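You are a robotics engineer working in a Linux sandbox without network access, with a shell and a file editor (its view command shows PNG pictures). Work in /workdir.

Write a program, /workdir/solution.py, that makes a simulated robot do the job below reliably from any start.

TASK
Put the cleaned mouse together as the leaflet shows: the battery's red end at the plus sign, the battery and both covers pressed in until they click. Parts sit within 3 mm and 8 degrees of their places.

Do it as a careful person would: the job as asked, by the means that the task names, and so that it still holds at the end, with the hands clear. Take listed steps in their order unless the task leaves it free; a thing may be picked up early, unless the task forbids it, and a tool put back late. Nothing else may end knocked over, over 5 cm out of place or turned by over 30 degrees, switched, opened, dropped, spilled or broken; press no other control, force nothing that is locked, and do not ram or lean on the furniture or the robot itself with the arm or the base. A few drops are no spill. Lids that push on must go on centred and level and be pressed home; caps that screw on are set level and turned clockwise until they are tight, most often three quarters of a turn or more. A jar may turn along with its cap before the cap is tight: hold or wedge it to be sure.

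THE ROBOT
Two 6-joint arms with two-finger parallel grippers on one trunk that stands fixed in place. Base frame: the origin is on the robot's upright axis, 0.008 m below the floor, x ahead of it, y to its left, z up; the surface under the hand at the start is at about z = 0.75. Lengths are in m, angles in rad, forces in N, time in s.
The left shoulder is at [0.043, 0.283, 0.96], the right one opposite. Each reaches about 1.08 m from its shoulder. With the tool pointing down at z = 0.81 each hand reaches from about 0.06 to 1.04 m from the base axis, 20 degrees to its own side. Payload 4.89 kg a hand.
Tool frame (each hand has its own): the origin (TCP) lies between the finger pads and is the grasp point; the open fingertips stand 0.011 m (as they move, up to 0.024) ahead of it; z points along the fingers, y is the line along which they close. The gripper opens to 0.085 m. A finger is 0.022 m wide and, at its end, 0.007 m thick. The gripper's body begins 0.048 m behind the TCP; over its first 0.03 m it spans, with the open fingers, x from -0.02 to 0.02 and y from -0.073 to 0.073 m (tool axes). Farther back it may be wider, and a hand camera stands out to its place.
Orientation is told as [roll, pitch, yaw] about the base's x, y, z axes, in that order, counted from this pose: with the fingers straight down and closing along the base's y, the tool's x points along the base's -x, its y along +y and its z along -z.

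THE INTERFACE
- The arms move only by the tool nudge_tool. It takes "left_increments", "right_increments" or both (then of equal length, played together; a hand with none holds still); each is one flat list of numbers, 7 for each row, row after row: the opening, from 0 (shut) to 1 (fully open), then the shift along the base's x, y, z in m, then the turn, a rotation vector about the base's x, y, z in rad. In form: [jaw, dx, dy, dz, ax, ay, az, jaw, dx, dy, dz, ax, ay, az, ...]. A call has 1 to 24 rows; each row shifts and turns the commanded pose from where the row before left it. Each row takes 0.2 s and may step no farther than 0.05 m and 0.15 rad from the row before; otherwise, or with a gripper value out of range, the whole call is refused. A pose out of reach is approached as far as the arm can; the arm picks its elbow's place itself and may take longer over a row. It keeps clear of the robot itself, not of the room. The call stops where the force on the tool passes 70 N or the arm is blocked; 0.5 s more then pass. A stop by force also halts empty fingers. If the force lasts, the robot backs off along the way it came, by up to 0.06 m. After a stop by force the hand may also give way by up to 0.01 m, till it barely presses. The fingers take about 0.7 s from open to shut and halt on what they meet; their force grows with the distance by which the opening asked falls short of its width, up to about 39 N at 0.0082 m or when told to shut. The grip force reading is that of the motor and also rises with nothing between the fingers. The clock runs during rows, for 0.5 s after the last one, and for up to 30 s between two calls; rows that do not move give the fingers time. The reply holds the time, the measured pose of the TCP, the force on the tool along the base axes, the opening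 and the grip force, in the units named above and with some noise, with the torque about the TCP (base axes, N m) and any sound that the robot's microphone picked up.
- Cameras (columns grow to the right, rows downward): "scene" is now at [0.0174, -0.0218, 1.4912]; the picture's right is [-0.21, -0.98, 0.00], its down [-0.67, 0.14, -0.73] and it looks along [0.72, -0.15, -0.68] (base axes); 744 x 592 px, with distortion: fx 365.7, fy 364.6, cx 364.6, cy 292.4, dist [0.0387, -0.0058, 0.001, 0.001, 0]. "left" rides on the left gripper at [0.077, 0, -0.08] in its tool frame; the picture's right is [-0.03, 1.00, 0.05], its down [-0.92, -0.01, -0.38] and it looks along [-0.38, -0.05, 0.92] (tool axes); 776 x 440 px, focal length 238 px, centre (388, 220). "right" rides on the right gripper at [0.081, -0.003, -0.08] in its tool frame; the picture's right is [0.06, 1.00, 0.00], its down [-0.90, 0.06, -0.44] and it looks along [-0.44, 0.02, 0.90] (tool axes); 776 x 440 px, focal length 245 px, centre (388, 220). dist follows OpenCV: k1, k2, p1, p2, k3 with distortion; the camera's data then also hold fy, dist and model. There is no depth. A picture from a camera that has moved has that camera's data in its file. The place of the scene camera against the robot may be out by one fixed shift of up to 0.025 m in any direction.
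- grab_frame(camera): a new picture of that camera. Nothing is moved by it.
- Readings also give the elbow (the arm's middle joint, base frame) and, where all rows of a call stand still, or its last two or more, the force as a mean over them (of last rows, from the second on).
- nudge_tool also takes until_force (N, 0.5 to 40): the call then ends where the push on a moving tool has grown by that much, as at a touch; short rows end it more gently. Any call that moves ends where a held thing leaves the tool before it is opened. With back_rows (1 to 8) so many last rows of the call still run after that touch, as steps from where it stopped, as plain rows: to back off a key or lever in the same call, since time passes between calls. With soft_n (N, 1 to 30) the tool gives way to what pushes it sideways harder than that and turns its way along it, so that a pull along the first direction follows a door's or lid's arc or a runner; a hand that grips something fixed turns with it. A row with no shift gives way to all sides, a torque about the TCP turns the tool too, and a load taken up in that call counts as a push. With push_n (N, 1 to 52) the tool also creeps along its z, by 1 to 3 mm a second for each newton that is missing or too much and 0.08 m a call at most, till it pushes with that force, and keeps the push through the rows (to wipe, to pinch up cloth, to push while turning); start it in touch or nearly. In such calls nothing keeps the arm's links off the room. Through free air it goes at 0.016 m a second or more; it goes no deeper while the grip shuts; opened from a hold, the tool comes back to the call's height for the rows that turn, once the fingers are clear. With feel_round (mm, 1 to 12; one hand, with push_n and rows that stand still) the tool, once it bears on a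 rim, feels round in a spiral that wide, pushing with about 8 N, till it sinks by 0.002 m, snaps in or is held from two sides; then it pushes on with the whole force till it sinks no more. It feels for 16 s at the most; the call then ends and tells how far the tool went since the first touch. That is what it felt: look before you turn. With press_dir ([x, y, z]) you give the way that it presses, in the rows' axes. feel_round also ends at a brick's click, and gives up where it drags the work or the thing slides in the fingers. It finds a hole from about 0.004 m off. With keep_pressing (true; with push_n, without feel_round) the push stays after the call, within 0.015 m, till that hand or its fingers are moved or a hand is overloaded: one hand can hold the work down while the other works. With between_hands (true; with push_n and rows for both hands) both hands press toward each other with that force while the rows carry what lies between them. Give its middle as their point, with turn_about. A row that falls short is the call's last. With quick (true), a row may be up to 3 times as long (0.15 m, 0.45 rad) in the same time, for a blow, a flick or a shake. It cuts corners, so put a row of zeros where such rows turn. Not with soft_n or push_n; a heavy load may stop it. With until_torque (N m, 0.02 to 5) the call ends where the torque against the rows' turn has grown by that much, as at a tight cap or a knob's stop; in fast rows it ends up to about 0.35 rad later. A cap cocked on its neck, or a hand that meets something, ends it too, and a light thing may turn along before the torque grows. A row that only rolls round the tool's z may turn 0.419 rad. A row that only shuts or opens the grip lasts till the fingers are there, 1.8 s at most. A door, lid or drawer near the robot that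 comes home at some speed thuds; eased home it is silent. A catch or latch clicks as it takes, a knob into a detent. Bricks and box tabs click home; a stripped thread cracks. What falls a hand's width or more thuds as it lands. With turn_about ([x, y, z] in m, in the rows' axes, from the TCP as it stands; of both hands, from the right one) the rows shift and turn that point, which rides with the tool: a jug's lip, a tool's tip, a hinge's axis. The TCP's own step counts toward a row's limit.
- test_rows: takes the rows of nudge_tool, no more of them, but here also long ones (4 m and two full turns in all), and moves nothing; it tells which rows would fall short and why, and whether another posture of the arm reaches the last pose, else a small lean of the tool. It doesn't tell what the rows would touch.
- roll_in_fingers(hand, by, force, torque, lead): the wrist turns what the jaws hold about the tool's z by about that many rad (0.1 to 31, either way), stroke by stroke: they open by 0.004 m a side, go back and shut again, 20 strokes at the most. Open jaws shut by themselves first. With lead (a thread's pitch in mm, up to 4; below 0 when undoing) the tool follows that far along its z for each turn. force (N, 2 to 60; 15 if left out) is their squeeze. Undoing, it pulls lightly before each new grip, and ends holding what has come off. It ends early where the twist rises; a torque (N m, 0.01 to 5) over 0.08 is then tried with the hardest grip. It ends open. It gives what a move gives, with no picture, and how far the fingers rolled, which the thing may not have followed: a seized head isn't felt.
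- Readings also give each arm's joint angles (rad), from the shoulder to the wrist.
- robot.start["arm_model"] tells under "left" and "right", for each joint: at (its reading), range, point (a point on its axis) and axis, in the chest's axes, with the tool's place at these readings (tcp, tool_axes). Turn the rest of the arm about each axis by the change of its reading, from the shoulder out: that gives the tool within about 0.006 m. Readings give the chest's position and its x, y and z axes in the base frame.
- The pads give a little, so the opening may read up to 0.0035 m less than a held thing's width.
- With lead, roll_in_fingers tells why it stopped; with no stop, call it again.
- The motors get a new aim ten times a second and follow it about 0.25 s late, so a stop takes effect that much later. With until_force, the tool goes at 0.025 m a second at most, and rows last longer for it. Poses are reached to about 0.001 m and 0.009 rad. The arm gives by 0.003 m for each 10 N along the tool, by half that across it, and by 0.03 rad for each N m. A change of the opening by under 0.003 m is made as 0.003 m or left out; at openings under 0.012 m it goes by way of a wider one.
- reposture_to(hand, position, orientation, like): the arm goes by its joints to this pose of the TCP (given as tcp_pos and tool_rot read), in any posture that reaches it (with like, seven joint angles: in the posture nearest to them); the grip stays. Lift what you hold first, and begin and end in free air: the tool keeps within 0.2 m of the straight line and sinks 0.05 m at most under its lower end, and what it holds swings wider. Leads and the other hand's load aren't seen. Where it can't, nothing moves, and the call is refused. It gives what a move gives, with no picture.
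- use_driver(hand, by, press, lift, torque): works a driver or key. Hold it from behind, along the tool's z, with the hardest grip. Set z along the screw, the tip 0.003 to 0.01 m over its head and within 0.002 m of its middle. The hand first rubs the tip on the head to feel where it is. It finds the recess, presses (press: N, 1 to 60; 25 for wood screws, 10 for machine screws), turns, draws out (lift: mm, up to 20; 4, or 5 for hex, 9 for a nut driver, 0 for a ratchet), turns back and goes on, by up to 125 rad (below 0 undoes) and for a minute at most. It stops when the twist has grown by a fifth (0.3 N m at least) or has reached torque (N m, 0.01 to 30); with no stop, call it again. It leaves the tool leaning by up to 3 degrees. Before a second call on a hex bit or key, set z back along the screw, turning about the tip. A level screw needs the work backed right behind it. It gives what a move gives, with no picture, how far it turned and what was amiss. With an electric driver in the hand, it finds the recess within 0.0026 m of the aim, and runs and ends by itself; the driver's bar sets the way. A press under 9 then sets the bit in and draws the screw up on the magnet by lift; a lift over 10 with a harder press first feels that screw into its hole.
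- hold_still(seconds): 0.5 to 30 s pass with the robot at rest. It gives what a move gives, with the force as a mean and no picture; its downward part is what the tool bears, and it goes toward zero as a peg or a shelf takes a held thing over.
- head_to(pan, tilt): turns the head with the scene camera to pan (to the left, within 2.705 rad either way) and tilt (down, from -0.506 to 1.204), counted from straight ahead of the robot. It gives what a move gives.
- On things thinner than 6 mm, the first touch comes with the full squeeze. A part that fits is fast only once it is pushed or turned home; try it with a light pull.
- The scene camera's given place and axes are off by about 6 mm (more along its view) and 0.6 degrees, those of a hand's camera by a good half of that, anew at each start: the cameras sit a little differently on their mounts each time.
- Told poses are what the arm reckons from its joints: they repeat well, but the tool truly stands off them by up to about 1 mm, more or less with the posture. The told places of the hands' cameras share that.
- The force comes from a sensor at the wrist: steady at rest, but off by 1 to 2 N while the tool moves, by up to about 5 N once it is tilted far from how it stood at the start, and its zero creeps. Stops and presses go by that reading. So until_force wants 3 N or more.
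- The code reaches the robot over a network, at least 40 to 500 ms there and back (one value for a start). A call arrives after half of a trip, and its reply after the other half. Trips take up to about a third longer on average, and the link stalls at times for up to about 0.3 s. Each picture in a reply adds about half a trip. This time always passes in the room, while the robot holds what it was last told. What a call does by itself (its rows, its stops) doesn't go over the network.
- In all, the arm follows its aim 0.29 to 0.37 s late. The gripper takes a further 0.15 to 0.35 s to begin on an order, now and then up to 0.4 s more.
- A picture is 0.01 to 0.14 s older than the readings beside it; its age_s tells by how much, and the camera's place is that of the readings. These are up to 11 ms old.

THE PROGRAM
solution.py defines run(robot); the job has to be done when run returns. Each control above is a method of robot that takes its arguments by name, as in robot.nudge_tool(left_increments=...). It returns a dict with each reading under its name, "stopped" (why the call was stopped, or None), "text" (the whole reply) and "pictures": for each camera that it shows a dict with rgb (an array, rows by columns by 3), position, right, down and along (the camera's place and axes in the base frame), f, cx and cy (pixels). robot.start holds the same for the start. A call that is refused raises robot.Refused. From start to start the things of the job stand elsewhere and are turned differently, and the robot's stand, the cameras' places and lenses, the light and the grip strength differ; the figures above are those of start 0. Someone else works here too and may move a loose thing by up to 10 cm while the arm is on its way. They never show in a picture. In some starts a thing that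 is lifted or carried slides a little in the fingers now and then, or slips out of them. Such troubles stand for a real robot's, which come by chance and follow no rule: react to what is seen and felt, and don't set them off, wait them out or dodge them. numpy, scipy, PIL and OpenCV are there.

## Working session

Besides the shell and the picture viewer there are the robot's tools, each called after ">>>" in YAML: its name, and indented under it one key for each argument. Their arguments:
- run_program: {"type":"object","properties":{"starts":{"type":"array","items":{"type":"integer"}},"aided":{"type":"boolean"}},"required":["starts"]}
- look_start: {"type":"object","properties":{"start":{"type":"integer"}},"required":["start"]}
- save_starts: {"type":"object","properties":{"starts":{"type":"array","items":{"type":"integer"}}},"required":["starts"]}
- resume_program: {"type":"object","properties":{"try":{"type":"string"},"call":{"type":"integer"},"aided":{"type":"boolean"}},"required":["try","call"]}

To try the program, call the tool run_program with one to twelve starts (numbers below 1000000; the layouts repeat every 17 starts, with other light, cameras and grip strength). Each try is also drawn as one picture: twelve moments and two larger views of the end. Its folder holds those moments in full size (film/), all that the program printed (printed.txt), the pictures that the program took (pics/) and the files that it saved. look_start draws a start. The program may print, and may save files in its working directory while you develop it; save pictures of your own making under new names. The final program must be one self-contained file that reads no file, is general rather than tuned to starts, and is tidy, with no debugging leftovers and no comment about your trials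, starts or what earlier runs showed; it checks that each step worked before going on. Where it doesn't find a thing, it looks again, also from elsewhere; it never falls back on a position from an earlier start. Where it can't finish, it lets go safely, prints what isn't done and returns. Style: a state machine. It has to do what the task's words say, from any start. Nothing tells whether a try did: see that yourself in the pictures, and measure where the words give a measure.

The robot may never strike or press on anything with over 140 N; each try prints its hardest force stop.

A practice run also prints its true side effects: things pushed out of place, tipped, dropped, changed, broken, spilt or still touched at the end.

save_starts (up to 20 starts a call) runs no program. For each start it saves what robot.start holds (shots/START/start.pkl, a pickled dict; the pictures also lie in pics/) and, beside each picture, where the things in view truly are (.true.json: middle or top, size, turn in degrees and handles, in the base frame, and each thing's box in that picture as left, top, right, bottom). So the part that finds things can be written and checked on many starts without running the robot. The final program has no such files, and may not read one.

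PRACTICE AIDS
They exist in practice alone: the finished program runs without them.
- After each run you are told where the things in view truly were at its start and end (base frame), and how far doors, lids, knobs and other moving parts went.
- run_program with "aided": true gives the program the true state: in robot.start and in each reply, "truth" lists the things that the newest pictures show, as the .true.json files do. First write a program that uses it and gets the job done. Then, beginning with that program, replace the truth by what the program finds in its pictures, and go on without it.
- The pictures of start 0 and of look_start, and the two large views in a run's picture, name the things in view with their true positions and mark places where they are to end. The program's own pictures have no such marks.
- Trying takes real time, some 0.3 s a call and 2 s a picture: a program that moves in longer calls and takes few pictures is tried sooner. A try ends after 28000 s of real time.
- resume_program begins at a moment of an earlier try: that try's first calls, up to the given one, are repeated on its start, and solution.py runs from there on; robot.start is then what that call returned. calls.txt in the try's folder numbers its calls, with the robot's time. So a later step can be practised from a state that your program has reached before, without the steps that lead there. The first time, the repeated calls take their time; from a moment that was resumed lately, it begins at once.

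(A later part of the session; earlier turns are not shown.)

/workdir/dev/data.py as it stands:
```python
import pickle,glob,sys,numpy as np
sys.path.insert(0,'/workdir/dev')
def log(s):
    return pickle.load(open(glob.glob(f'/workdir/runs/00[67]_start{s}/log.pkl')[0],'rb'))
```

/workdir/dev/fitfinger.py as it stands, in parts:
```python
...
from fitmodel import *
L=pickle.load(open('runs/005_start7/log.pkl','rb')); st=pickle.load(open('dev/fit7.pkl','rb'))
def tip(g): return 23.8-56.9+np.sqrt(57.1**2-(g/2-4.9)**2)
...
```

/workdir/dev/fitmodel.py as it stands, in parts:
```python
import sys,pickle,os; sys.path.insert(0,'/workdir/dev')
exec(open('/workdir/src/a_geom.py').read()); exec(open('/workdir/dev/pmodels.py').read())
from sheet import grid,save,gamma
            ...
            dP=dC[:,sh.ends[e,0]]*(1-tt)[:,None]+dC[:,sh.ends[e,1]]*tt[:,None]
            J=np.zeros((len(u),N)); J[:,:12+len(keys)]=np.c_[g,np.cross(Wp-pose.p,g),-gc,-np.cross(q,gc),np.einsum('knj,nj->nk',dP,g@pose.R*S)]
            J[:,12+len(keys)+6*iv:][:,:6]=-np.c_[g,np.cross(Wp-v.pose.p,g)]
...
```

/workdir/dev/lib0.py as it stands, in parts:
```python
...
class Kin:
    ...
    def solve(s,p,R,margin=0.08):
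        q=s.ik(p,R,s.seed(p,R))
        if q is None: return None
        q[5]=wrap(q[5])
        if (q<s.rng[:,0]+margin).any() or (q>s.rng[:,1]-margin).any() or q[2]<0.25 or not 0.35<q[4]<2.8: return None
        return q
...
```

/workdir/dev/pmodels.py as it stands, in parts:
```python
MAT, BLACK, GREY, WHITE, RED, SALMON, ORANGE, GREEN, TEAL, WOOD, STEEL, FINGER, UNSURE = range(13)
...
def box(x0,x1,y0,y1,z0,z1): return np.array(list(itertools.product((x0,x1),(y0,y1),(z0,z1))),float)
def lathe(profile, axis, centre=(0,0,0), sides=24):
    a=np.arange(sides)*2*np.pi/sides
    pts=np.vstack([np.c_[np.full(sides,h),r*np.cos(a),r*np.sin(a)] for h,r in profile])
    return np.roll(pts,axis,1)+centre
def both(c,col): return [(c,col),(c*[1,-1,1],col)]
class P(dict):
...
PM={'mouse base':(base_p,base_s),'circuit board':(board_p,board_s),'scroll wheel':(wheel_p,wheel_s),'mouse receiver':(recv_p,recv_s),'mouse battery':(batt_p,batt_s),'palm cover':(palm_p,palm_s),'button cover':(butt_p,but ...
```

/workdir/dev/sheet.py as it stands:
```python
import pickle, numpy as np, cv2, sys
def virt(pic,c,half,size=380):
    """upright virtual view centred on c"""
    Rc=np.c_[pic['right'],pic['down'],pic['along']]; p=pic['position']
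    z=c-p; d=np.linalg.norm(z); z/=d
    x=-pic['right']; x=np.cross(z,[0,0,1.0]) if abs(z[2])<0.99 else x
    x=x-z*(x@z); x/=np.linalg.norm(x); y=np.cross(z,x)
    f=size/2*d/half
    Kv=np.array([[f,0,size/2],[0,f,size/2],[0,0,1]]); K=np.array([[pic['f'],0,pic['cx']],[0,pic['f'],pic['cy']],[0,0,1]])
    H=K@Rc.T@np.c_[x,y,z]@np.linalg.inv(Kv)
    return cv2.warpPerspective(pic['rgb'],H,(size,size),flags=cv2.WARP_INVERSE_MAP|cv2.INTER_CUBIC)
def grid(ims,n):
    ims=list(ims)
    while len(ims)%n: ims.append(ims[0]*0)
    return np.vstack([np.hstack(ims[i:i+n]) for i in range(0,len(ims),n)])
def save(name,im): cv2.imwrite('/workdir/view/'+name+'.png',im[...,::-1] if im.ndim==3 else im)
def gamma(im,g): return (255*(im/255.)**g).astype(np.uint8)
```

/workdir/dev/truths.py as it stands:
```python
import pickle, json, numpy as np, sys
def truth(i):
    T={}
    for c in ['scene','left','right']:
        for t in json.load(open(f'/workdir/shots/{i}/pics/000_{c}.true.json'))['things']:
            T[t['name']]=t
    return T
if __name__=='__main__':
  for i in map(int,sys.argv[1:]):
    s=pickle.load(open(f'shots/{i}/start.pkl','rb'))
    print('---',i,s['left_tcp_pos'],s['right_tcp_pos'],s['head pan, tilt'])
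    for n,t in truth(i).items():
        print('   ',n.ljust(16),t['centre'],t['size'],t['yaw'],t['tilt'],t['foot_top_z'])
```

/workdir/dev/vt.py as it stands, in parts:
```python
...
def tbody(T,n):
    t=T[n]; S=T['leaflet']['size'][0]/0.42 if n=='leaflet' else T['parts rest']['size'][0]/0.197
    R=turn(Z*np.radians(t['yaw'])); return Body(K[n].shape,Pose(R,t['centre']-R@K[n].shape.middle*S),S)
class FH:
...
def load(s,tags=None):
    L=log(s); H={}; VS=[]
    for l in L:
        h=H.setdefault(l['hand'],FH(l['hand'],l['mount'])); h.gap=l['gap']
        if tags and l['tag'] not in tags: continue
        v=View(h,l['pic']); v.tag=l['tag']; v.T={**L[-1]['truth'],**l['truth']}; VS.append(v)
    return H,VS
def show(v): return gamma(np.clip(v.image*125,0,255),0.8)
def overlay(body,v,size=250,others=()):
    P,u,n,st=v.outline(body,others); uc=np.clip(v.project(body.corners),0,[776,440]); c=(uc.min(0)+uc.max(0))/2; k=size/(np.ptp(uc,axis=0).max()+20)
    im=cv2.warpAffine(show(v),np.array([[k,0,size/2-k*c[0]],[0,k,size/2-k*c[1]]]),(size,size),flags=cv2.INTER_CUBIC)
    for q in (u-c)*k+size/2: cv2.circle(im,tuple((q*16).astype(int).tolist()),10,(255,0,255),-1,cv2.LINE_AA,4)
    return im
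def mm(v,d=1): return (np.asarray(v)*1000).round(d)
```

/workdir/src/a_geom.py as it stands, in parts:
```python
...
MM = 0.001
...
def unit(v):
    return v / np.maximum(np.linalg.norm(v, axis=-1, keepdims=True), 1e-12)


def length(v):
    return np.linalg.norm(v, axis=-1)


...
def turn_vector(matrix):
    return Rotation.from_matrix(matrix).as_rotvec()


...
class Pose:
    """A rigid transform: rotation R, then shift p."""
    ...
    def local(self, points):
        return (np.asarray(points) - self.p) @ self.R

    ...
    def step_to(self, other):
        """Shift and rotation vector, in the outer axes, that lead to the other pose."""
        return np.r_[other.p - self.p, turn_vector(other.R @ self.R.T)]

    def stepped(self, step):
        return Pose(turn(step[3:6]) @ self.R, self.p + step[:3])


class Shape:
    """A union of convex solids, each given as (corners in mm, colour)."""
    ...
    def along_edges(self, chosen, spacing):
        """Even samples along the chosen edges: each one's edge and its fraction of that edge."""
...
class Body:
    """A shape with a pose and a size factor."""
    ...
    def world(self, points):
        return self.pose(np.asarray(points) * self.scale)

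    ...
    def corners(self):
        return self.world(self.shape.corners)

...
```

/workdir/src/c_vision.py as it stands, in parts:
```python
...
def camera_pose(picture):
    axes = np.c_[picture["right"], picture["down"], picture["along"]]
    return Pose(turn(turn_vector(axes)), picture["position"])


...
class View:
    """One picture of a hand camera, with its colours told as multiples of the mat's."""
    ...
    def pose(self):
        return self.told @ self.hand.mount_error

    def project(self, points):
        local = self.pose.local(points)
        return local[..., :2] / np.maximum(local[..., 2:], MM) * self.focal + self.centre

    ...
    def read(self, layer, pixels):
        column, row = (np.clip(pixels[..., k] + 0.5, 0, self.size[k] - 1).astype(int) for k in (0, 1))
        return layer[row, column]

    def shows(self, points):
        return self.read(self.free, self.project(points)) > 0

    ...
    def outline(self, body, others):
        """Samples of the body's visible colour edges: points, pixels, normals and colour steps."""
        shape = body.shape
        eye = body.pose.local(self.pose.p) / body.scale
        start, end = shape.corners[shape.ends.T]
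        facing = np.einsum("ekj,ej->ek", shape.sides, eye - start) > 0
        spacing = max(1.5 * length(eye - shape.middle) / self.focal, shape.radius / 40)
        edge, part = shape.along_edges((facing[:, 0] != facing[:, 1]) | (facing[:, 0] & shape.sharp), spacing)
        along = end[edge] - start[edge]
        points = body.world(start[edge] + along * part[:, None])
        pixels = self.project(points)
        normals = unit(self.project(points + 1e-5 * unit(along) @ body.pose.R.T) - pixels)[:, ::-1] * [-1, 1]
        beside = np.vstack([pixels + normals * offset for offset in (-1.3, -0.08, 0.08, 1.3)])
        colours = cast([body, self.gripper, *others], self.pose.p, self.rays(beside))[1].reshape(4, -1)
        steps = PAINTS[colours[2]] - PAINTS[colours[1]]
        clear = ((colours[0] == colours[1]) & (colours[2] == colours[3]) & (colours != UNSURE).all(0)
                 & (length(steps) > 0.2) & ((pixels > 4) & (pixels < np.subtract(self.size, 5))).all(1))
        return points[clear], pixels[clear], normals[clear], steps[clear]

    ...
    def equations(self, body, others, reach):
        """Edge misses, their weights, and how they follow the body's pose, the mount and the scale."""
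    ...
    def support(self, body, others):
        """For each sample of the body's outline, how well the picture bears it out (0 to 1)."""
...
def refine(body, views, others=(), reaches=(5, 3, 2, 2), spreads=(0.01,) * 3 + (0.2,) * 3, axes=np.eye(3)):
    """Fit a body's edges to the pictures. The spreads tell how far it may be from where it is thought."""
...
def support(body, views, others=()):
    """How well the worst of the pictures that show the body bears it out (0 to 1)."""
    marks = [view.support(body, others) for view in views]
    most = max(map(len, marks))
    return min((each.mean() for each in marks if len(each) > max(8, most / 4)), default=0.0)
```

```bash
cd /workdir && export OMP_NUM_THREADS=1 OPENBLAS_NUM_THREADS=1 && cat > dev/t_ov.py <<'E'
exec(open('/workdir/dev/vt.py').read())
CAL=pickle.load(open('dev/cal.pkl','rb')); ims=[]; tops=[]
for s in range(17,34):
    H,VS=load(s,('calib','mouse base')); T=VS[-1].T; b0=tbody(T,'mouse base'); b0.scale*=1.008
    for h in H.values(): h.mount_error=Pose().stepped(CAL[s,h.name])
    vs=VS[2:]; b=refine(b0,vs); sup=[v.support(b,[]).mean() for v in vs]; v=vs[np.argmin(sup)]
    if s in(19,22,27,29,30,33): ims.append(overlay(b,v,760 if 0 else 520))
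    v=max(vs,key=lambda v:unit(v.pose.p-b.pose.p)[2]); xs,ys=np.meshgrid(np.arange(-64,64,1/3),np.arange(33,-33,-1/3))
    tops.append(cv2.remap(show(v),v.project(b.world(np.stack([xs,ys,xs*0+3],-1)*MM)).astype(np.float32),None,cv2.INTER_CUBIC))
save('a',grid(ims,3)); save('b',grid(tops,4))
E
python3 dev/t_ov.py; cat dev/pmodels.py
```

```text
MAT, BLACK, GREY, WHITE, RED, SALMON, ORANGE, GREEN, TEAL, WOOD, STEEL, FINGER, UNSURE = range(13)
PAINTS = np.array([[1,1,1],[.35,.35,.37],[1.05,1.05,1.08],[1.6,1.6,1.55],[1.5,.33,.42],[1.6,.8,.55],[1.65,.85,.25],[.3,.85,.4],[.45,1.0,1.1],[1.7,1.5,1.2],[.95,.95,.95],[.35,.35,.35],[1,1,1]])
def box(x0,x1,y0,y1,z0,z1): return np.array(list(itertools.product((x0,x1),(y0,y1),(z0,z1))),float)
def lathe(profile, axis, centre=(0,0,0), sides=24):
    a=np.arange(sides)*2*np.pi/sides
    pts=np.vstack([np.c_[np.full(sides,h),r*np.cos(a),r*np.sin(a)] for h,r in profile])
    return np.roll(pts,axis,1)+centre
def both(c,col): return [(c,col),(c*[1,-1,1],col)]
class P(dict):
    __getattr__=dict.__getitem__
base_p=P(ob=1.5,x0=-58.05,y0=13.3,x1=-54.3,y1=19.1,x2=-48.7,y2=23,x3=-38.6,y3=26.6,x4=-22.6,y4=28.7,x5=5.2,y5=29.1,x6=22.6,y6=28.65,x7=46.1,y7=24.4,x8=53.8,y8=19.9,x9=58.05,y9=13.4,
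  hs=10,hl=13.6,ol=4.4,oi=4.9,hm=12,om=2.7,fl=3,fd=0.3,px=19,py=12,pr=1.66,ph=8.2,pt=10,prt=0.45,
  sx=-23.5,sy=16,sa=8.1,sb=4.4,sh=11.8,sw=1.6,cx=-7.1,cy=-3.35,ca=4.8,cb=1.1,mx=-42.8,my=-4.05,ma=3.4,mb=1.0,
  ax=-24.2,ad=3.4,aw=2.6,at=0.65,ay0=-7.8,ay1=-1.0)
def base_s(p):
    half=np.array([[p['x%d'%i],p['y%d'%i]] for i in range(10)])
    o=np.vstack([half,half[::-1]*[1,-1]])
    d=unit(np.roll(o,-1,0)-o); n=np.c_[d[:,1],-d[:,0]]; m=n+np.roll(n,1,0); m/=(m*n).sum(1)[:,None]
    rings=np.array([np.c_[o+m*a,np.full(len(o),z)] for a,z in [(p.ob,0),(0,p.hs),(p.om,p.hm),(p.ol,p.hl),(p.oi,p.hl),(p.oi,0)]])
    S=[(rings[:,[i-1,i]].reshape(-1,3),BLACK) for i in range(len(o))]
    S.append((np.vstack([rings[-1],rings[-1]+[0,0,p.fl]]),BLACK))
    S.append((box(2.4,10.6,-25,25,0,p.hl),BLACK))
    S+=both(lathe([(p.fl,p.pr),(p.ph,p.pr),(p.pt,p.prt)],2,(p.px,p.py,0),12),GREY)
    c=np.array([p.sx,p.sy,0])
    for s in (1,-1):
        S.append((box(-p.sa,p.sa,s*(p.sb-p.sw),s*p.sb,p.fl,p.sh)+c,GREY)); S.append((box(s*(p.sa-p.sw),s*p.sa,-p.sb+0.01,p.sb-0.01,p.fl,p.sh)+c,GREY))
    f=(p.fl,p.fl+p.fd)
    S+=[(box(-p.ca,p.ca,-p.cb,p.cb,*f)+[p.cx,p.cy,0],SALMON),(box(-p.cb,p.cb,-p.ca,p.ca,*f)+[p.cx,p.cy,0],SALMON),(box(-p.ma,p.ma,-p.mb,p.mb,*f)+[p.mx,p.my,0],WHITE)]
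    for s in (1,-1):
        for k in (1,-1):
            S.append((np.array([[p.ax+s*p.ad+k*w+t,y,z] for w,y in ((p.aw,p.ay0),(0.2,p.ay1)) for t in (-p.at,p.at) for z in f]),WHITE))
    S+=[(box(-52,-49,-9.5,0.3,p.fl,15),UNSURE),(box(0.5,3,-9.5,0.3,p.fl,15),UNSURE)]
    for x in (-42,-6.7):
        for y in (4,-13): S.append((box(x-2.4,x+2.4,y-1,y+1,p.fl,12.5),BLACK))
    return S
board_p=P(a=16.9,b=17.9,t=2.0,hx=-11,hy=12,hr=2.0,c0=-15.3,c1=-7.4,cb=4.9,ch=3.3,s0=2.5,s1=15.3,sy0=10.7,sy1=16.2,sh=7.5,r0=10.8,r1=13.3,ry0=11.9,ry1=15.2,rh=8.3,fx=4.2,fa=4.7,fy0=5.4,fy1=9.4,fh=21,fs=14.5,fw=2.5,fc=18.5,ft=4.2)
def board_s(p):
    S=[(box(-p.a,p.a,-p.b,p.b,0,p.t),GREEN),(box(p.c0,p.c1,-p.cb,p.cb,p.t,p.ch),BLACK)]
    S+=both(lathe([(p.t-0.05,p.hr),(p.t+0.05,p.hr)],2,(p.hx,p.hy,0),16),MAT)
    S+=both(box(p.s0,p.s1,p.sy0,p.sy1,p.t,p.sh),BLACK)+both(box(p.r0,p.r1,p.ry0,p.ry1,p.sh,p.rh),RED)
    S+=both(box(p.fx-p.fa,p.fx+p.fa,p.fy0,p.fy1,p.t,p.fs),WHITE)
    for s in (1,-1):
        S+=both(np.array([[p.fx+s*x,y,z] for x,z in [(p.fw,p.fs),(p.fa,p.fs),(p.fa,p.fh),(p.ft,p.fh),(p.fw,p.fc)] for y in (p.fy0,p.fy1)]),WHITE)
    return S
wheel_p=P(r=11,w=2.1,r2=9.6,w2=3.5,hr=3,hw=4.8,ar=2,aw=9.5)
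def wheel_s(p):
    return [(lathe([(-p.w2,p.r2),(-p.w,p.r),(p.w,p.r),(p.w2,p.r2)],1,sides=32),ORANGE)]+both(lathe([(p.w2,p.hr),(p.hw,p.hr)],1,sides=16),GREY)+both(lathe([(p.hw,p.ar),(p.aw,p.ar)],1,sides=16),WHITE)
recv_p=P(a=7.25,b=3.25,z0=12.5,z1=20.5,c=0.45,pa=6,pb=2.25)
def recv_s(p):
    c=p.c
    return [(np.vstack([box(-p.a,p.a,c-p.b,p.b-c,p.z0+c,p.z1-c),box(c-p.a,p.a-c,-p.b,p.b,p.z0+c,p.z1-c),box(c-p.a,p.a-c,c-p.b,p.b-c,p.z0,p.z1)]),BLACK),(box(-p.pa,p.pa,-p.pb,p.pb,0,p.z0),STEEL)]
batt_p=P(r=7.1,x0=-25.2,x1=9,x2=24,c=0.4,nr=2.6,x3=25.2)
def batt_s(p):
    return [(lathe([(p.x0,p.r-p.c),(p.x0+p.c,p.r),(p.x1,p.r)],0,sides=32),WHITE),(lathe([(p.x1,p.r),(p.x2-p.c,p.r),(p.x2,p.r-p.c)],0,sides=32),RED),(lathe([(p.x2,5.5),(p.x3,p.nr)],0,sides=16),UNSURE),(lathe([(p.x0-0.05,5.5),(p.x0,5.5)],0,sides=16),UNSURE)]
def dome(p,xs,ks,us=np.linspace(0,np.pi,25)):
    from scipy.interpolate import CubicSpline
    H=CubicSpline(ks,[p['h%d'%i] for i in range(len(ks))]); out=[]
    for x in xs:
        c,s=np.cos(us),np.abs(np.sin(us)); W=p.w*(1-abs(x/p.a)**(p.n/10))**(10/p.n)
        out.append(np.c_[np.full(len(us),x),W*np.sign(c)*np.abs(c)**p.e,p.sk+(H(x)-p.sk)*s**p.e]); out.append([[x,W,0],[x,-W,0]])
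    return np.vstack(out),H
palm_p=P(xa=5.8,xb=-58,w=29,a=59.6,n=32,h0=11.9,h1=19.5,h2=24.4,h3=28.4,h4=26.9,e=0.77,sk=5)
def palm_s(p): return [(dome(p,[p.xb,-56,-53,-49,-44,-38,-30,-22,-13,-4,p.xa],[-58,-50,-39,-20,6])[0],TEAL)]
butt_p=P(xa=6.2,xb=58,w=29,a=59.6,n=32,h0=26.9,h1=22.3,h2=17,h3=13.1,h4=9.7,e=0.77,sk=5,s0=22.7,s1=45.3,sb=4.6)
def butt_s(p):
    c,H=dome(p,[p.xa,14,22.7,30,38,45.3,50,53.5,56,p.xb],[6,27,42,52,58]); xs=[p.s0,30,38,p.s1]
    return [(c,TEAL),(np.array([[x,y,H(x)+z] for x in xs for y in (-p.sb,p.sb) for z in (-0.25,0.03)]),BLACK)]
PM={'mouse base':(base_p,base_s),'circuit board':(board_p,board_s),'scroll wheel':(wheel_p,wheel_s),'mouse receiver':(recv_p,recv_s),'mouse battery':(batt_p,batt_s),'palm cover':(palm_p,palm_s),'button cover':(butt_p,butt_s)}
```

View /workdir/view/a.png

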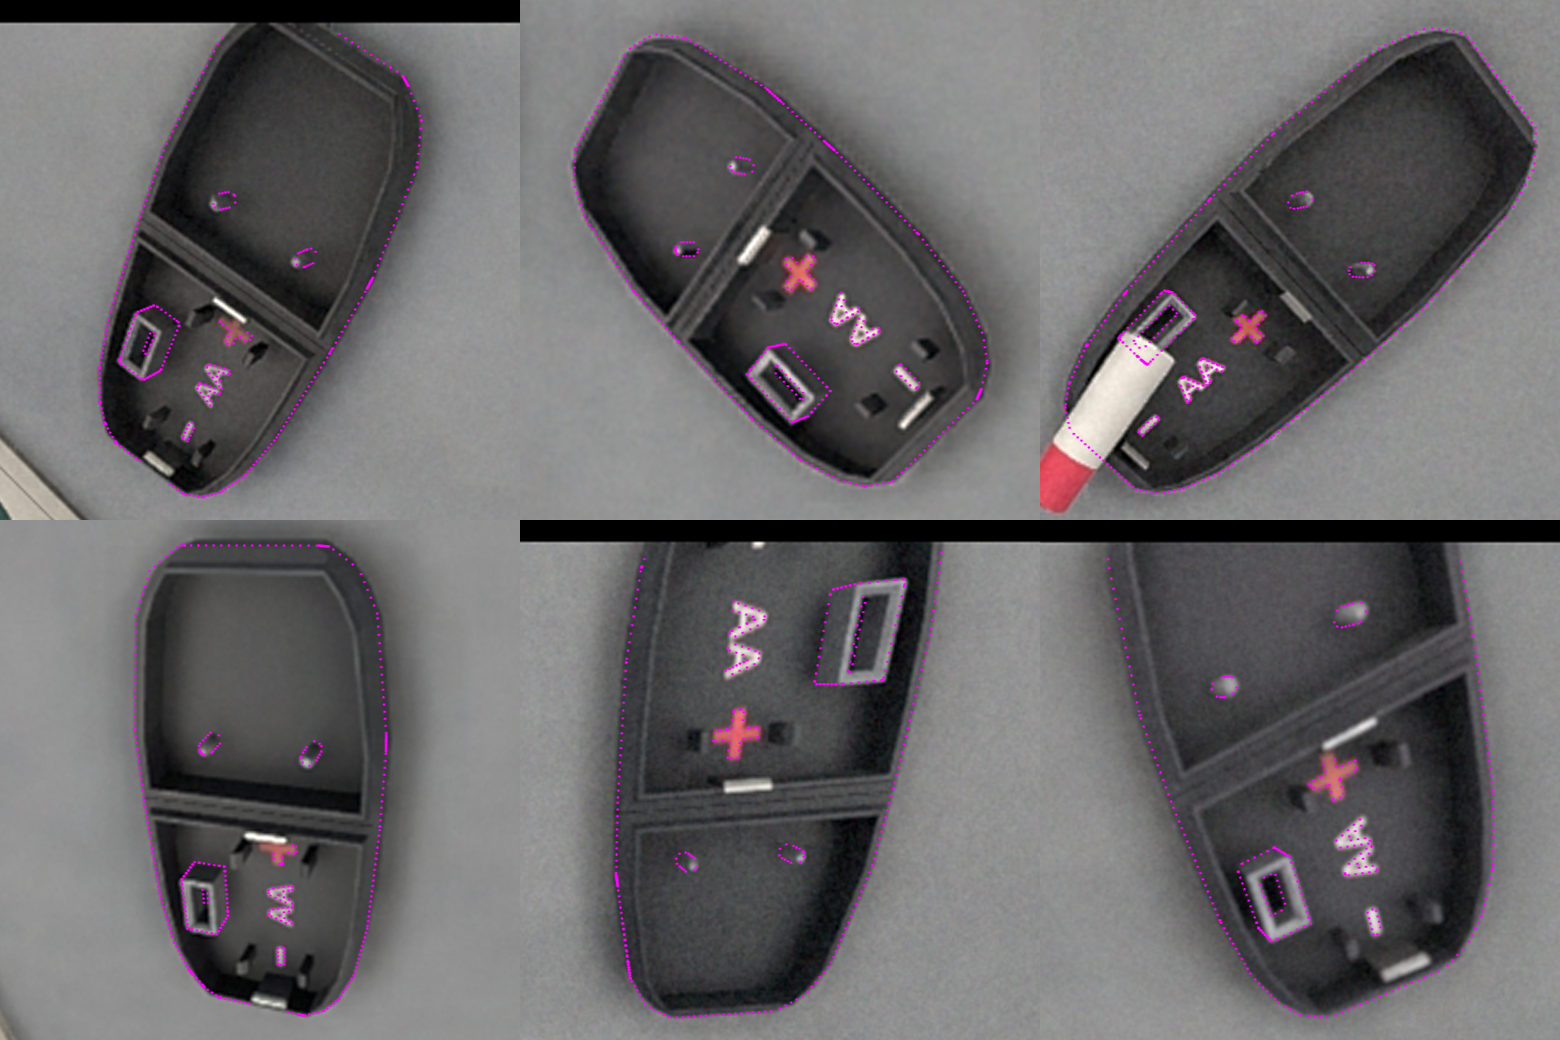

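View /workdir/view/b.png

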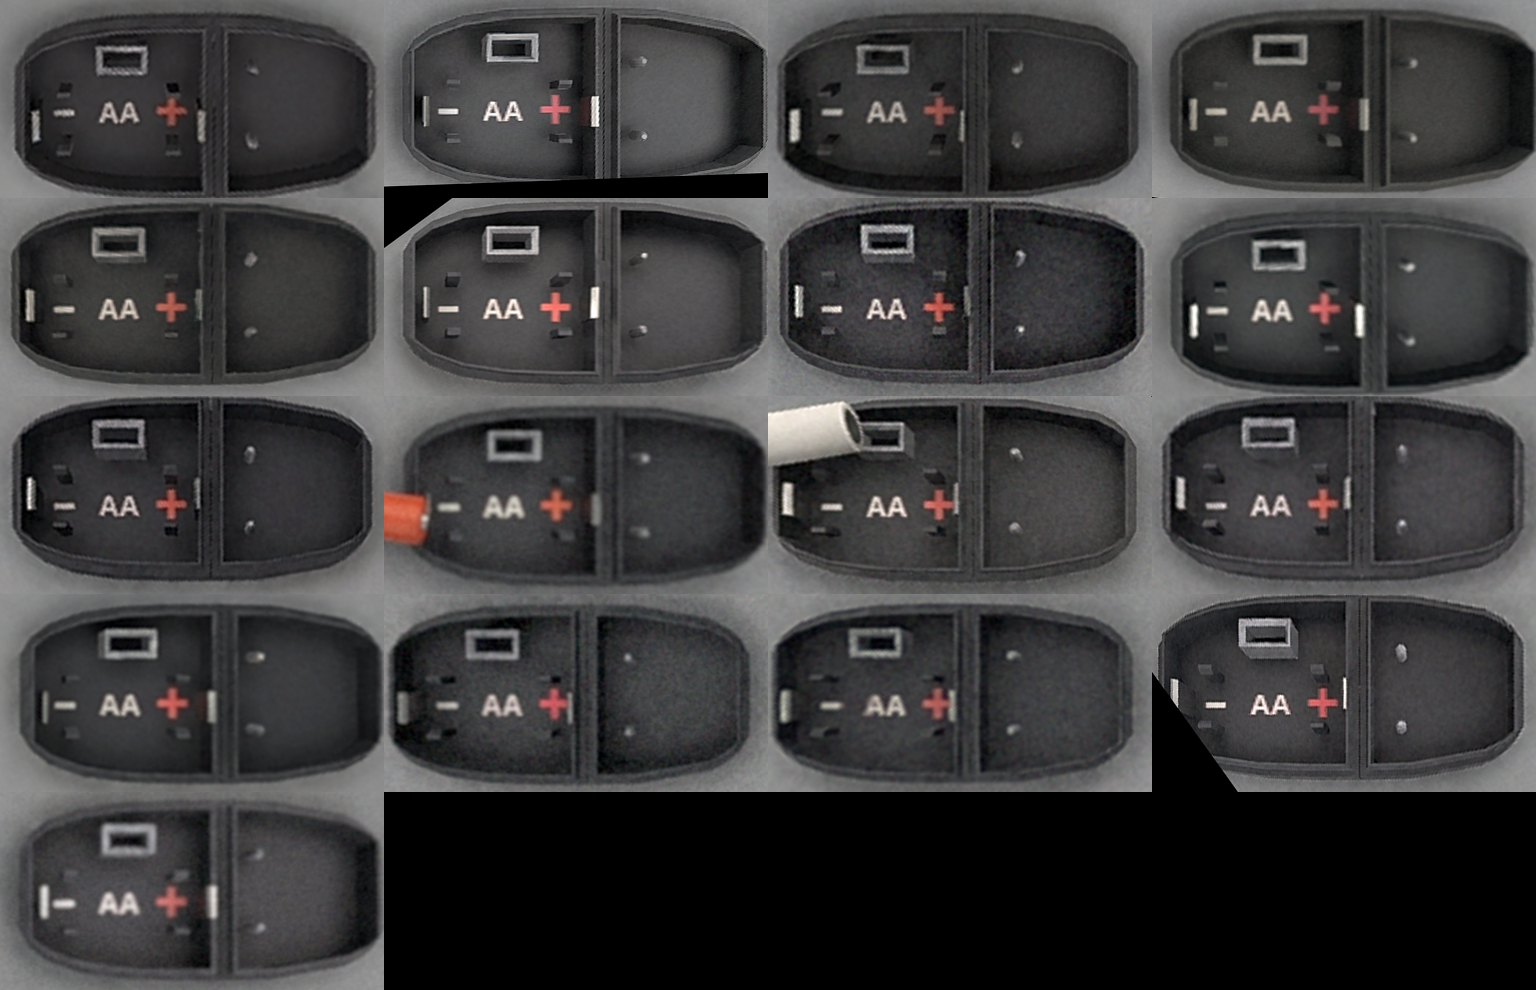

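```bash
cd /workdir && export OMP_NUM_THREADS=1 OPENBLAS_NUM_THREADS=1
python3 - <<'E'
import pickle
import sys; sys.path.insert(0,'dev')
exec(open('src/a_geom.py').read())
print({k:{a:round(float(b),2) for a,b in v.items()} for k,v in pickle.load(open('dev/fit7.pkl','rb'))['par'].items()})
E
cat > dev/refit.py <<'E'
exec(open('/workdir/dev/vt.py').read())
import os
src=open('/workdir/dev/pmodels.py').read(); exec(src[src.index('def both'):].replace('SALMON','RED').replace('16),MAT)','16),UNSURE)').replace('sides=16),GREY)','sides=16),WHITE)'))
def base_s(p):
    half=np.array([[p['x%d'%i],p['y%d'%i]] for i in range(10)])
    o=np.vstack([half,half[::-1]*[1,-1]])
    d=unit(np.roll(o,-1,0)-o); n=np.c_[d[:,1],-d[:,0]]; m=n+np.roll(n,1,0); m/=(m*n).sum(1)[:,None]
    rings=np.array([np.c_[o+m*a,np.full(len(o),z)] for a,z in [(p.ob,0),(p.o2,3),(0,p.hs),(3.1,13),(4.4,13),(4.4,0)]])
    S=[(rings[:,[i-1,i]].reshape(-1,3),BLACK) for i in range(len(o))]
    S.append((np.vstack([rings[-1],rings[-1]+[0,0,3]]),BLACK))
    S.append((box(2,10,-25,25,0,13.2),BLACK))
    S+=both(lathe([(3,1.67),(8,1.67)],2,(p.px,p.py,0),12),UNSURE)
    S+=both(lathe([(8,p.pr),(p.pt,p.prt)],2,(p.px,p.py,0),12),GREY)
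    c=np.array([p.sx,p.sy,0])
    for s in (1,-1):
      for z,col in (((3,p.sh-.05),BLACK),((p.sh-.05,p.sh),GREY)):
        S.append((box(-p.sa,p.sa,s*(p.sb-p.sw),s*p.sb,*z)+c,col)); S.append((box(s*(p.sa-p.sw),s*p.sa,-p.sb+0.01,p.sb-0.01,*z)+c,col))
    f=(3,3.01+abs(p.fd))
    S+=[(box(-p.ca,p.ca,-p.cb,p.cb,*f)+[p.cx,p.cy,0],RED),(box(-p.cb,p.cb,-p.ca,p.ca,*f)+[p.cx,p.cy,0],RED),(box(-p.ma,p.ma,-p.mb,p.mb,*f)+[p.mx,p.my,0],WHITE)]
    for s in (1,-1):
        for k in (1,-1):
            S.append((np.array([[p.ax+s*p.ad+k*w+t,y,z] for w,y in ((p.aw,p.ay0),(0.2,p.ay1)) for t in (-p.at,p.at) for z in f]),WHITE))
    for s in (1,-1):
        S+=[(box(s*24.6,s*27.6,-5,5,3,15.3)+[-25,-4,0],UNSURE)]
        for k in (1,-1): S.append((box(-2.4,2.4,-1,1,3,12.5)+[-25+s*17.7,-4+k*8.4,0],BLACK))
    return S
PM['mouse base']=(None,base_s)
PAR=pickle.load(open('dev/par.pkl','rb')) if os.path.exists('dev/par.pkl') else pickle.load(open('dev/fit7.pkl','rb'))['par']
PAR['mouse base'].setdefault('o2',0.8)
for k in ('hl','ol','oi','hm','om','fl','ph'): PAR['mouse base'].pop(k,None)
CAL=pickle.load(open('dev/cal.pkl','rb')); SC=pickle.load(open('dev/sc.pkl','rb')) if os.path.exists('dev/sc.pkl') else {}
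name=sys.argv[1]; isbase=name=='mouse base'; fn=PM[name][1]; p=P(PAR[name]); p0=P(p); keys=list(p); D=[]
for s in range(17,34):
    if (s==20 and name in('circuit board','mouse battery')) or (s in(26,27) and name in('mouse battery',)) or (s==22 and name=='scroll wheel') or (s==17 and name=='mouse battery'): continue
    L=log(s); T=L[-1]['truth']; hn=[l['hand'] for l in L if l['tag']=='calib'][0]; b=tbody(T,name); b.scale=SC.get(s,b.scale*1.005); h=None; vs=[]
    for l in L:
        if l['hand']!=hn or name not in l['truth'] or length(np.subtract(l['truth'][name]['centre'],T[name]['centre']))>0.001 or length(l['pic']['position']-b.middle)>0.25: continue
        h=h or FH(hn,l['mount']); h.mount_error=Pose().stepped(CAL[s,hn]); v=View(h,l['pic']); del v.hues; v.image=v.image.astype(np.float16)
        if v.shows(b.corners).mean()>0.7: vs.append(v)
    if len(vs)>=3: D.append([s,h,b,vs,b.pose,tbody(T,name).scale*1.005])
def outline(self, body):
        shape = body.shape
        eye = body.pose.local(self.pose.p) / body.scale
        start, end = shape.corners[shape.ends.T]
        facing = np.einsum("ekj,ej->ek", shape.sides, eye - start) > 0
        spacing = max(1.5 * length(eye - shape.middle) / self.focal, shape.radius / 40)
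        e,t=shape.along_edges((facing[:, 0] != facing[:, 1]) | (facing[:, 0] & shape.sharp), spacing)
        allp=body.world(start[e]+(end[e]-start[e])*t[:,None]); pts=self.outline(body,[])[0]
        from scipy.spatial import cKDTree
        i=cKDTree(allp).query(pts)[1]; return e[i],t[i]
for it,R in enumerate((5,4,3,2,2,2,2)):
    sh=Shape(fn(p)); dC=[]
    for k in keys:
        q=P(p); q[k]+=1e-3; dC.append((np.vstack([c for c,_ in fn(q)])*MM-sh.corners)/1e-3)
    dC=np.array(dC); nk=len(keys); AA=np.zeros((nk,nk)); BB=np.zeros(nk); back=[]; res=[]
    for d in D:
        s,h,b,vs,pose0,S0=d; b=d[2]=Body(sh,b.pose,b.scale); A=np.zeros((14+nk,14+nk)); B=np.zeros(14+nk)
        for v in vs:
            im=v.image; v.image=im.astype(np.float32); m,w,J=v.equations(b,[],R); v.image=im
            if not len(m): continue
            e,t=outline(v,b); dP=dC[:,sh.ends[e,0]]*(1-t)[:,None]+dC[:,sh.ends[e,1]]*t[:,None]
            J=np.c_[J,np.einsum('knj,nj->nk',dP,J[:,:3]@b.pose.R*b.scale)]; A+=J.T@(J*w[:,None]); B+=J.T@(w*m); res+=list(m)
        c=1 if isbase else 1e-5
        sig=np.r_[[2e-3]*3,[0.003,0.003,0.05],[3e-3*c]*3,[0.004*c]*3,0.0003*c,0.1]; cur=np.r_[pose0.step_to(b.pose),Pose().step_to(h.mount_error)*isbase,(b.scale-S0)*isbase,0]
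        A[:14,:14]+=np.diag(sig**-2.0); B[:14]-=cur/sig**2; I=np.linalg.inv(A[:14,:14])
        AA+=A[14:,14:]-A[14:,:14]@I@A[:14,14:]; BB+=B[14:]-A[14:,:14]@I@B[:14]; back.append((I,A[:14,14:],B[:14]))
    sig=np.array([(0.02 if k=='e' else 0.15) for k in keys])*(1 if it else 1e-3)
    dp=np.linalg.solve(AA+np.diag(sig**-2.0),BB-np.array([p[k]-p0[k] for k in keys])/sig**2)
    for k,x in zip(keys,dp): p[k]+=x
    bias=[]
    for d,(I,C,B) in zip(D,back):
        x=I@(B-C@dp); b=d[2]; d[2]=Body(sh,b.pose.stepped(x),b.scale+x[12]); d[1].mount_error=Pose().stepped(Pose().step_to(d[1].mount_error)+x[6:12]); bias.append(x[13])
    print(it,len(res),np.median(np.abs(res)).round(3),end=' | ',flush=True)
print('\n',name,len(D),'bias',np.round(bias,2)); print({k:(round(float(p0[k]),2),round(float(p[k]),2)) for k in keys})
if isbase:
    print('S',np.round([d[2].scale/d[5] for d in D],3)); print('dz',mm([d[2].pose.p[2]-d[4].p[2] for d in D]))
    for d in D: CAL[d[0],d[1].name]=Pose().step_to(d[1].mount_error); SC[d[0]]=d[2].scale; SC['z',d[0]]=d[2].pose.p[2]
    pickle.dump(CAL,open('dev/cal.pkl','wb')); pickle.dump(SC,open('dev/sc.pkl','wb'))
else: print('lowest',mm([Body(Shape(fn(p)),d[2].pose,d[2].scale).corners[:,2].min()-SC['z',d[0]] for d in D]),'tilt',np.degrees(np.mean([turn_vector(d[4].R.T@d[2].pose.R) for d in D],0)).round(2))
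PAR[name]=dict(p); pickle.dump(PAR,open('dev/par.pkl','wb'))
E
time python3 dev/refit.py 'mouse base'
```

```text
{'mouse base': {'ob': 1.78, 'x0': -58.09, 'y0': 13.27, 'x1': -54.4, 'y1': 19.04, 'x2': -48.87, 'y2': 22.89, 'x3': -38.8, 'y3': 26.54, 'x4': -22.65, 'y4': 28.71, 'x5': 5.05, 'y5': 29.11, 'x6': 22.58, 'y6': 28.64, 'x7': 46.27, 'y7': 24.37, 'x8': 54.15, 'y8': 19.85, 'x9': 58.14, 'y9': 13.32, 'hs': 9.96, 'hl': 13.0, 'ol': 3.07, 'oi': 5.65, 'hm': 12.0, 'om': 2.7, 'fl': 3.21, 'fd': 0.13, 'px': 19.04, 'py': 12.0, 'pr': 1.68, 'ph': 8.44, 'pt': 10.11, 'prt': 0.62, 'sx': -23.53, 'sy': 15.97, 'sa': 8.08, 'sb': 4.39, 'sh': 12.17, 'sw': 1.55, 'cx': -7.18, 'cy': -3.35, 'ca': 4.78, 'cb': 1.09, 'mx': -42.9, 'my': -4.06, 'ma': 3.29, 'mb': 0.94, 'ax': -24.64, 'ad': 3.4, 'aw': 2.5, 'at': 0.68, 'ay0': -7.26, 'ay1': -0.71}, 'palm cover': {'xa': 5.75, 'xb': -58.02, 'w': 28.79, 'a': 59.69, 'n': 31.97, 'h0': 11.66, 'h1': 19.56, 'h2': 24.26, 'h3': 27.82, 'h4': 26.79, 'e': 0.77, 'sk': 5.25}, 'button cover': {'xa': 6.1, 'xb': 57.9, 'w': 28.8, 'a': 59.38, 'n': 32.29, 'h0': 26.87, 'h1': 22.25, 'h2': 17.14, 'h3': 12.81, 'h4': 9.62, 'e': 0.76, 'sk': 4.97, 's0': 22.59, 's1': 45.31, 'sb': 4.62}}
0 110308 0.66 | 1 110187 0.398 | 2 104918 0.32 | 3 106836 0.336 | 4 104565 0.304 | 5 107252 0.315 | 6 104793 0.292 | 
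 mouse base 17 bias [-0.12 -0.1  -0.2  -0.3  -0.23 -0.15 -0.16 -0.23 -0.15 -0.32 -0.14 -0.14 -0.23 -0.26 -0.23 -0.11 -0.34]
{'ob': (1.78, 1.91), 'x0': (-58.09, -58.14), 'y0': (13.27, 13.16), 'x1': (-54.4, -54.52), 'y1': (19.04, 18.89), 'x2': (-48.87, -48.96), 'y2': (22.89, 22.96), 'x3': (-38.8, -38.8), 'y3': (26.54, 26.62), 'x4': (-22.65, -22.71), 'y4': (28.71, 28.83), 'x5': (5.05, 4.95), 'y5': (29.11, 29.24), 'x6': (22.58, 22.71), 'y6': (28.64, 28.73), 'x7': (46.27, 46.19), 'y7': (24.37, 24.43), 'x8': (54.15, 54.1), 'y8': (19.85, 19.65), 'x9': (58.14, 58.19), 'y9': (13.32, 13.25), 'hs': (9.96, 9.91), 'fd': (0.13, 0.45), 'px': (19.04, 19.05), 'py': (12.0, 12.01), 'pr': (1.68, 1.67), 'pt': (10.11, 10.0), 'prt': (0.62, 0.69), 'sx': (-23.53, -23.51), 'sy': (15.97, 16.01), 'sa': (8.08, 8.12), 'sb': (4.39, 4.4), 'sh': (12.17, 11.79), 'sw': (1.55, 1.73), 'cx': (-7.18, -7.1), 'cy': (-3.35, -3.32), 'ca': (4.78, 4.64), 'cb': (1.09, 1.04), 'mx': (-42.9, -42.85), 'my': (-4.06, -4.01), 'ma': (3.29, 3.1), 'mb': (0.94, 0.8), 'ax': (-24.64, -24.59), 'ad': (3.4, 3.41), 'aw': (2.5, 2.41), 'at': (0.68, 0.62), 'ay0': (-7.26, -7.04), 'ay1': (-0.71, -0.82), 'o2': (0.8, 0.06)}
S [1.001 1.    0.999 1.    1.    1.    1.    1.    0.999 1.001 1.    1.    1.    1.    1.    1.    1.001]
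dz [-0.4 -0.1  0.2  0.2  1.   1.1  0.5  0.2  0.1 -0.3  0.1  0.6  0.   1.2  0.5  0.   0.1]
real	0m26.625s
user	0m25.786s
sys	0m0.888s
```

```bash
cd /workdir && export OMP_NUM_THREADS=1 OPENBLAS_NUM_THREADS=1 && sed -i 's/0.0003\*c,0.1\]/0.002*c,0.1]/' dev/refit.py && python3 - <<'E'
import pickle
P=pickle.load(open('dev/par.pkl','rb'))
P['circuit board']=dict(a=16.95,b=17.95,t=2.0,hx=-11,hy=12,hr=2.0,c0=-15.4,c1=-7.55,cb=4.95,ch=4.1,s0=2.15,s1=14.9,sy0=10.6,sy1=16.2,sh=8.4,r0=10.6,r1=12.6,ry0=12.05,ry1=14.8,rh=9.35,fx=4.05,fa=4.5,fy0=5.6,fy1=9.25,fh=21.4,fs=16.4,fw=2.35,fc=20.1,ft=3.8)
P['scroll wheel']=dict(r=11.14,w=2,r2=9.5,w2=3.5,hr=3.04,hw=5,ar=2.03,aw=9.55)
P['mouse receiver']=dict(a=7.1,b=3.2,z0=12.3,z1=20.6,c=0.55,pa=6,pb=2.25)
P['mouse battery']=dict(r=7.05,x0=-25,x1=8.15,x2=23.65,c=0.55,nr=2.6,x3=25.05)
pickle.dump(P,open('dev/par.pkl','wb'))
E
for n in 'mouse base' 'circuit board' 'scroll wheel' 'mouse receiver' 'mouse battery' 'palm cover' 'button cover'; do python3 dev/refit.py "$n"; done; python3 - <<'E'
import pickle,sys; sys.path.insert(0,'dev')
from truths import truth
import numpy as np
SC=pickle.load(open('dev/sc.pkl','rb'))
print(np.round([1000*(SC['z',s]-truth(s)['mouse base']['foot_top_z'][0]) for s in range(17,34) if 'mouse base' in truth(s)],1))
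for n in truth(17): print(n,np.mean([np.array(truth(s)[n]['size'])/SC[s] for s in range(17,34) if n in truth(s)],0).round(5)*1000)
E
```

```text
0 107052 0.575 | 1 107266 0.315 | 2 104455 0.293 | 3 106572 0.317 | 4 104366 0.293 | 5 106820 0.309 | 6 104475 0.29 | 
 mouse base 17 bias [-0.14 -0.08 -0.18 -0.28 -0.21 -0.16 -0.16 -0.22 -0.13 -0.35 -0.15 -0.14 -0.24 -0.26 -0.23 -0.1  -0.36]
{'ob': (1.91, 1.96), 'x0': (-58.14, -58.14), 'y0': (13.16, 13.12), 'x1': (-54.52, -54.57), 'y1': (18.89, 18.83), 'x2': (-48.96, -49.02), 'y2': (22.96, 22.94), 'x3': (-38.8, -38.79), 'y3': (26.62, 26.62), 'x4': (-22.71, -22.78), 'y4': (28.83, 28.83), 'x5': (4.95, 4.82), 'y5': (29.24, 29.24), 'x6': (22.71, 22.74), 'y6': (28.73, 28.73), 'x7': (46.19, 46.2), 'y7': (24.43, 24.43), 'x8': (54.1, 54.12), 'y8': (19.65, 19.64), 'x9': (58.19, 58.2), 'y9': (13.25, 13.23), 'hs': (9.91, 9.91), 'fd': (0.45, 0.48), 'px': (19.05, 19.06), 'py': (12.01, 12.01), 'pr': (1.67, 1.65), 'pt': (10.0, 9.93), 'prt': (0.69, 0.74), 'sx': (-23.51, -23.5), 'sy': (16.01, 16.01), 'sa': (8.12, 8.12), 'sb': (4.4, 4.4), 'sh': (11.79, 11.79), 'sw': (1.73, 1.73), 'cx': (-7.1, -7.09), 'cy': (-3.32, -3.32), 'ca': (4.64, 4.62), 'cb': (1.04, 1.03), 'mx': (-42.85, -42.84), 'my': (-4.01, -4.01), 'ma': (3.1, 3.08), 'mb': (0.8, 0.79), 'ax': (-24.59, -24.58), 'ad': (3.41, 3.42), 'aw': (2.41, 2.41), 'at': (0.62, 0.61), 'ay0': (-7.04, -7.03), 'ay1': (-0.82, -0.82), 'o2': (0.06, 0.06)}
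S [1.002 0.998 0.999 0.999 0.998 1.    1.001 0.999 0.998 1.003 1.001 1.001 1.    1.    1.    1.    1.002]
dz [-0.4 -0.1  0.2  0.2  1.   1.1  0.5  0.2  0.1 -0.3  0.1  0.6  0.   1.2  0.5  0.   0.1]
0 18864 0.707 | 1 18772 0.25 | 2 18943 0.241 | 3 18940 0.243 | 4 18930 0.241 | 5 18916 0.24 | 6 18915 0.239 | 
 circuit board 9 bias [-0.04  0.02 -0.08 -0.1  -0.1  -0.05 -0.1  -0.15 -0.02]
{'a': (16.95, 16.98), 'b': (17.95, 17.99), 't': (2.0, 1.98), 'hx': (-11.0, -11.0), 'hy': (12.0, 12.0), 'hr': (2.0, 2.0), 'c0': (-15.4, -15.44), 'c1': (-7.55, -7.5), 'cb': (4.95, 4.99), 'ch': (4.1, 4.05), 's0': (2.15, 2.14), 's1': (14.9, 14.86), 'sy0': (10.6, 10.54), 'sy1': (16.2, 16.16), 'sh': (8.4, 8.5), 'r0': (10.6, 10.61), 'r1': (12.6, 12.61), 'ry0': (12.05, 12.04), 'ry1': (14.8, 14.8), 'rh': (9.35, 9.4), 'fx': (4.05, 4.05), 'fa': (4.5, 4.5), 'fy0': (5.6, 5.63), 'fy1': (9.25, 9.2), 'fh': (21.4, 21.35), 'fs': (16.4, 16.38), 'fw': (2.35, 2.4), 'fc': (20.1, 20.07), 'ft': (3.8, 3.76)}
lowest [ 0.6 -0.4 -0.1 -0.6 -0.1  0.1  0.1 -0.1 -0. ] tilt [ 0.14 -0.03  0.1 ]
0 12562 0.641 | 1 12560 0.284 | 2 12396 0.238 | 3 12336 0.235 | 4 12385 0.234 | 5 12379 0.232 | 6 12385 0.233 | 
 scroll wheel 14 bias [ 0.04  0.02  0.03 -0.06  0.02  0.02 -0.03 -0.06 -0.01 -0.   -0.05  0.02  0.04 -0.05]
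{'r': (11.14, 10.99), 'w': (2.0, 1.93), 'r2': (9.5, 9.4), 'w2': (3.5, 3.46), 'hr': (3.04, 2.96), 'hw': (5.0, 4.98), 'ar': (2.03, 1.96), 'aw': (9.55, 9.47)}
lowest [ 0.1  0.3  0.1  0.3 -0.   0.1  0.4  0.2  0.2  0.3  0.4 -0.2  0.3 -0.1] tilt [-0.01  0.   -0.07]
0 7462 0.67 | 1 7434 0.287 | 2 7381 0.237 | 3 7383 0.231 | 4 7371 0.228 | 5 7374 0.226 | 6 7379 0.227 | 
 mouse receiver 12 bias [-0.04  0.05 -0.03 -0.1  -0.02 -0.01  0.   -0.15 -0.04 -0.09 -0.08  0.01]
{'a': (7.1, 7.07), 'b': (3.2, 3.17), 'z0': (12.3, 11.94), 'z1': (20.6, 20.28), 'c': (0.55, 0.57), 'pa': (6.0, 6.02), 'pb': (2.25, 2.28)}
lowest [ 0.3 -0.2  0.3  0.   0.3 -0.3 -0.   0.5  0.3  0.2  0.2  0.1] tilt [-0.01 -0.01 -0.08]
0 10146 0.66 | 1 10104 0.229 | 2 9993 0.258 | 3 9985 0.265 | 4 9979 0.26 | 5 9959 0.259 | 6 9965 0.26 | 
 mouse battery 10 bias [-0.12 -0.18 -0.16 -0.11 -0.13 -0.17 -0.18 -0.22 -0.07 -0.24]
{'r': (7.05, 6.96), 'x0': (-25.0, -24.83), 'x1': (8.15, 8.06), 'x2': (23.65, 23.51), 'c': (0.55, 0.55), 'nr': (2.6, 2.63), 'x3': (25.05, 25.11)}
lowest [ 0.   0.1  0.1 -0.2 -0.1 -0.1 15.2 16.3  0.5  0.1] tilt [ 0.   -0.04  0.03]
0 12775 0.641 | 1 12746 0.299 | 2 12774 0.264 | 3 12771 0.262 | 4 12769 0.257 | 5 12763 0.255 | 6 12764 0.254 | 
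 palm cover 9 bias [-0.13 -0.06 -0.06 -0.14  0.01  0.04  0.01 -0.12 -0.08]
{'xa': (5.75, 5.63), 'xb': (-58.02, -57.94), 'w': (28.79, 28.67), 'a': (59.69, 59.58), 'n': (31.97, 31.86), 'h0': (11.66, 11.71), 'h1': (19.56, 19.58), 'h2': (24.26, 24.34), 'h3': (27.82, 27.95), 'h4': (26.79, 26.99), 'e': (0.77, 0.75), 'sk': (5.25, 5.04)}
lowest [ 0.  -0.1 -0.6 -0.4 -0.3 -0.4 -0.7 -0.4 -0.7] tilt [-0.    0.    0.07]
0 14575 0.813 | 1 14595 0.29 | 2 14573 0.256 | 3 14603 0.251 | 4 14606 0.248 | 5 14611 0.247 | 6 14616 0.247 | 
 button cover 12 bias [-0.1  -0.01  0.03 -0.03 -0.08  0.07 -0.1  -0.15 -0.08 -0.06  0.03 -0.19]
{'xa': (6.1, 6.09), 'xb': (57.9, 57.91), 'w': (28.8, 28.7), 'a': (59.38, 59.31), 'n': (32.29, 32.22), 'h0': (26.87, 26.86), 'h1': (22.25, 22.23), 'h2': (17.14, 17.1), 'h3': (12.81, 12.8), 'h4': (9.62, 9.68), 'e': (0.76, 0.75), 'sk': (4.97, 5.08), 's0': (22.59, 22.71), 's1': (45.31, 45.26), 'sb': (4.62, 4.59)}
lowest [-0.1 -0.4 -0.4 -0.3 -0.1 -0.4 -0.1 -0.  -0.3 -0.5 -0.2 -0.4] tilt [-0.01 -0.04 -0.1 ]
[-0.6  0.2 -0.5  0.1 -0.2  0.  -0.1 -0.  -0.3  0.1  0.5 -0.2 -0.2  0.7
 -0.2  0.1  0. ]
mouse base [116.11  58.02  14.55]
circuit board [33.99 35.97 21.24]
scroll wheel [21.94 18.98 21.94]
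mouse receiver [14.38  6.69 20.48]
mouse battery [49.93 14.02 14.02]
button cover [51.74 58.02 26.71]
palm cover [63.73 58.02 27.88]
parts rest [196.    80.24  15.97]
```

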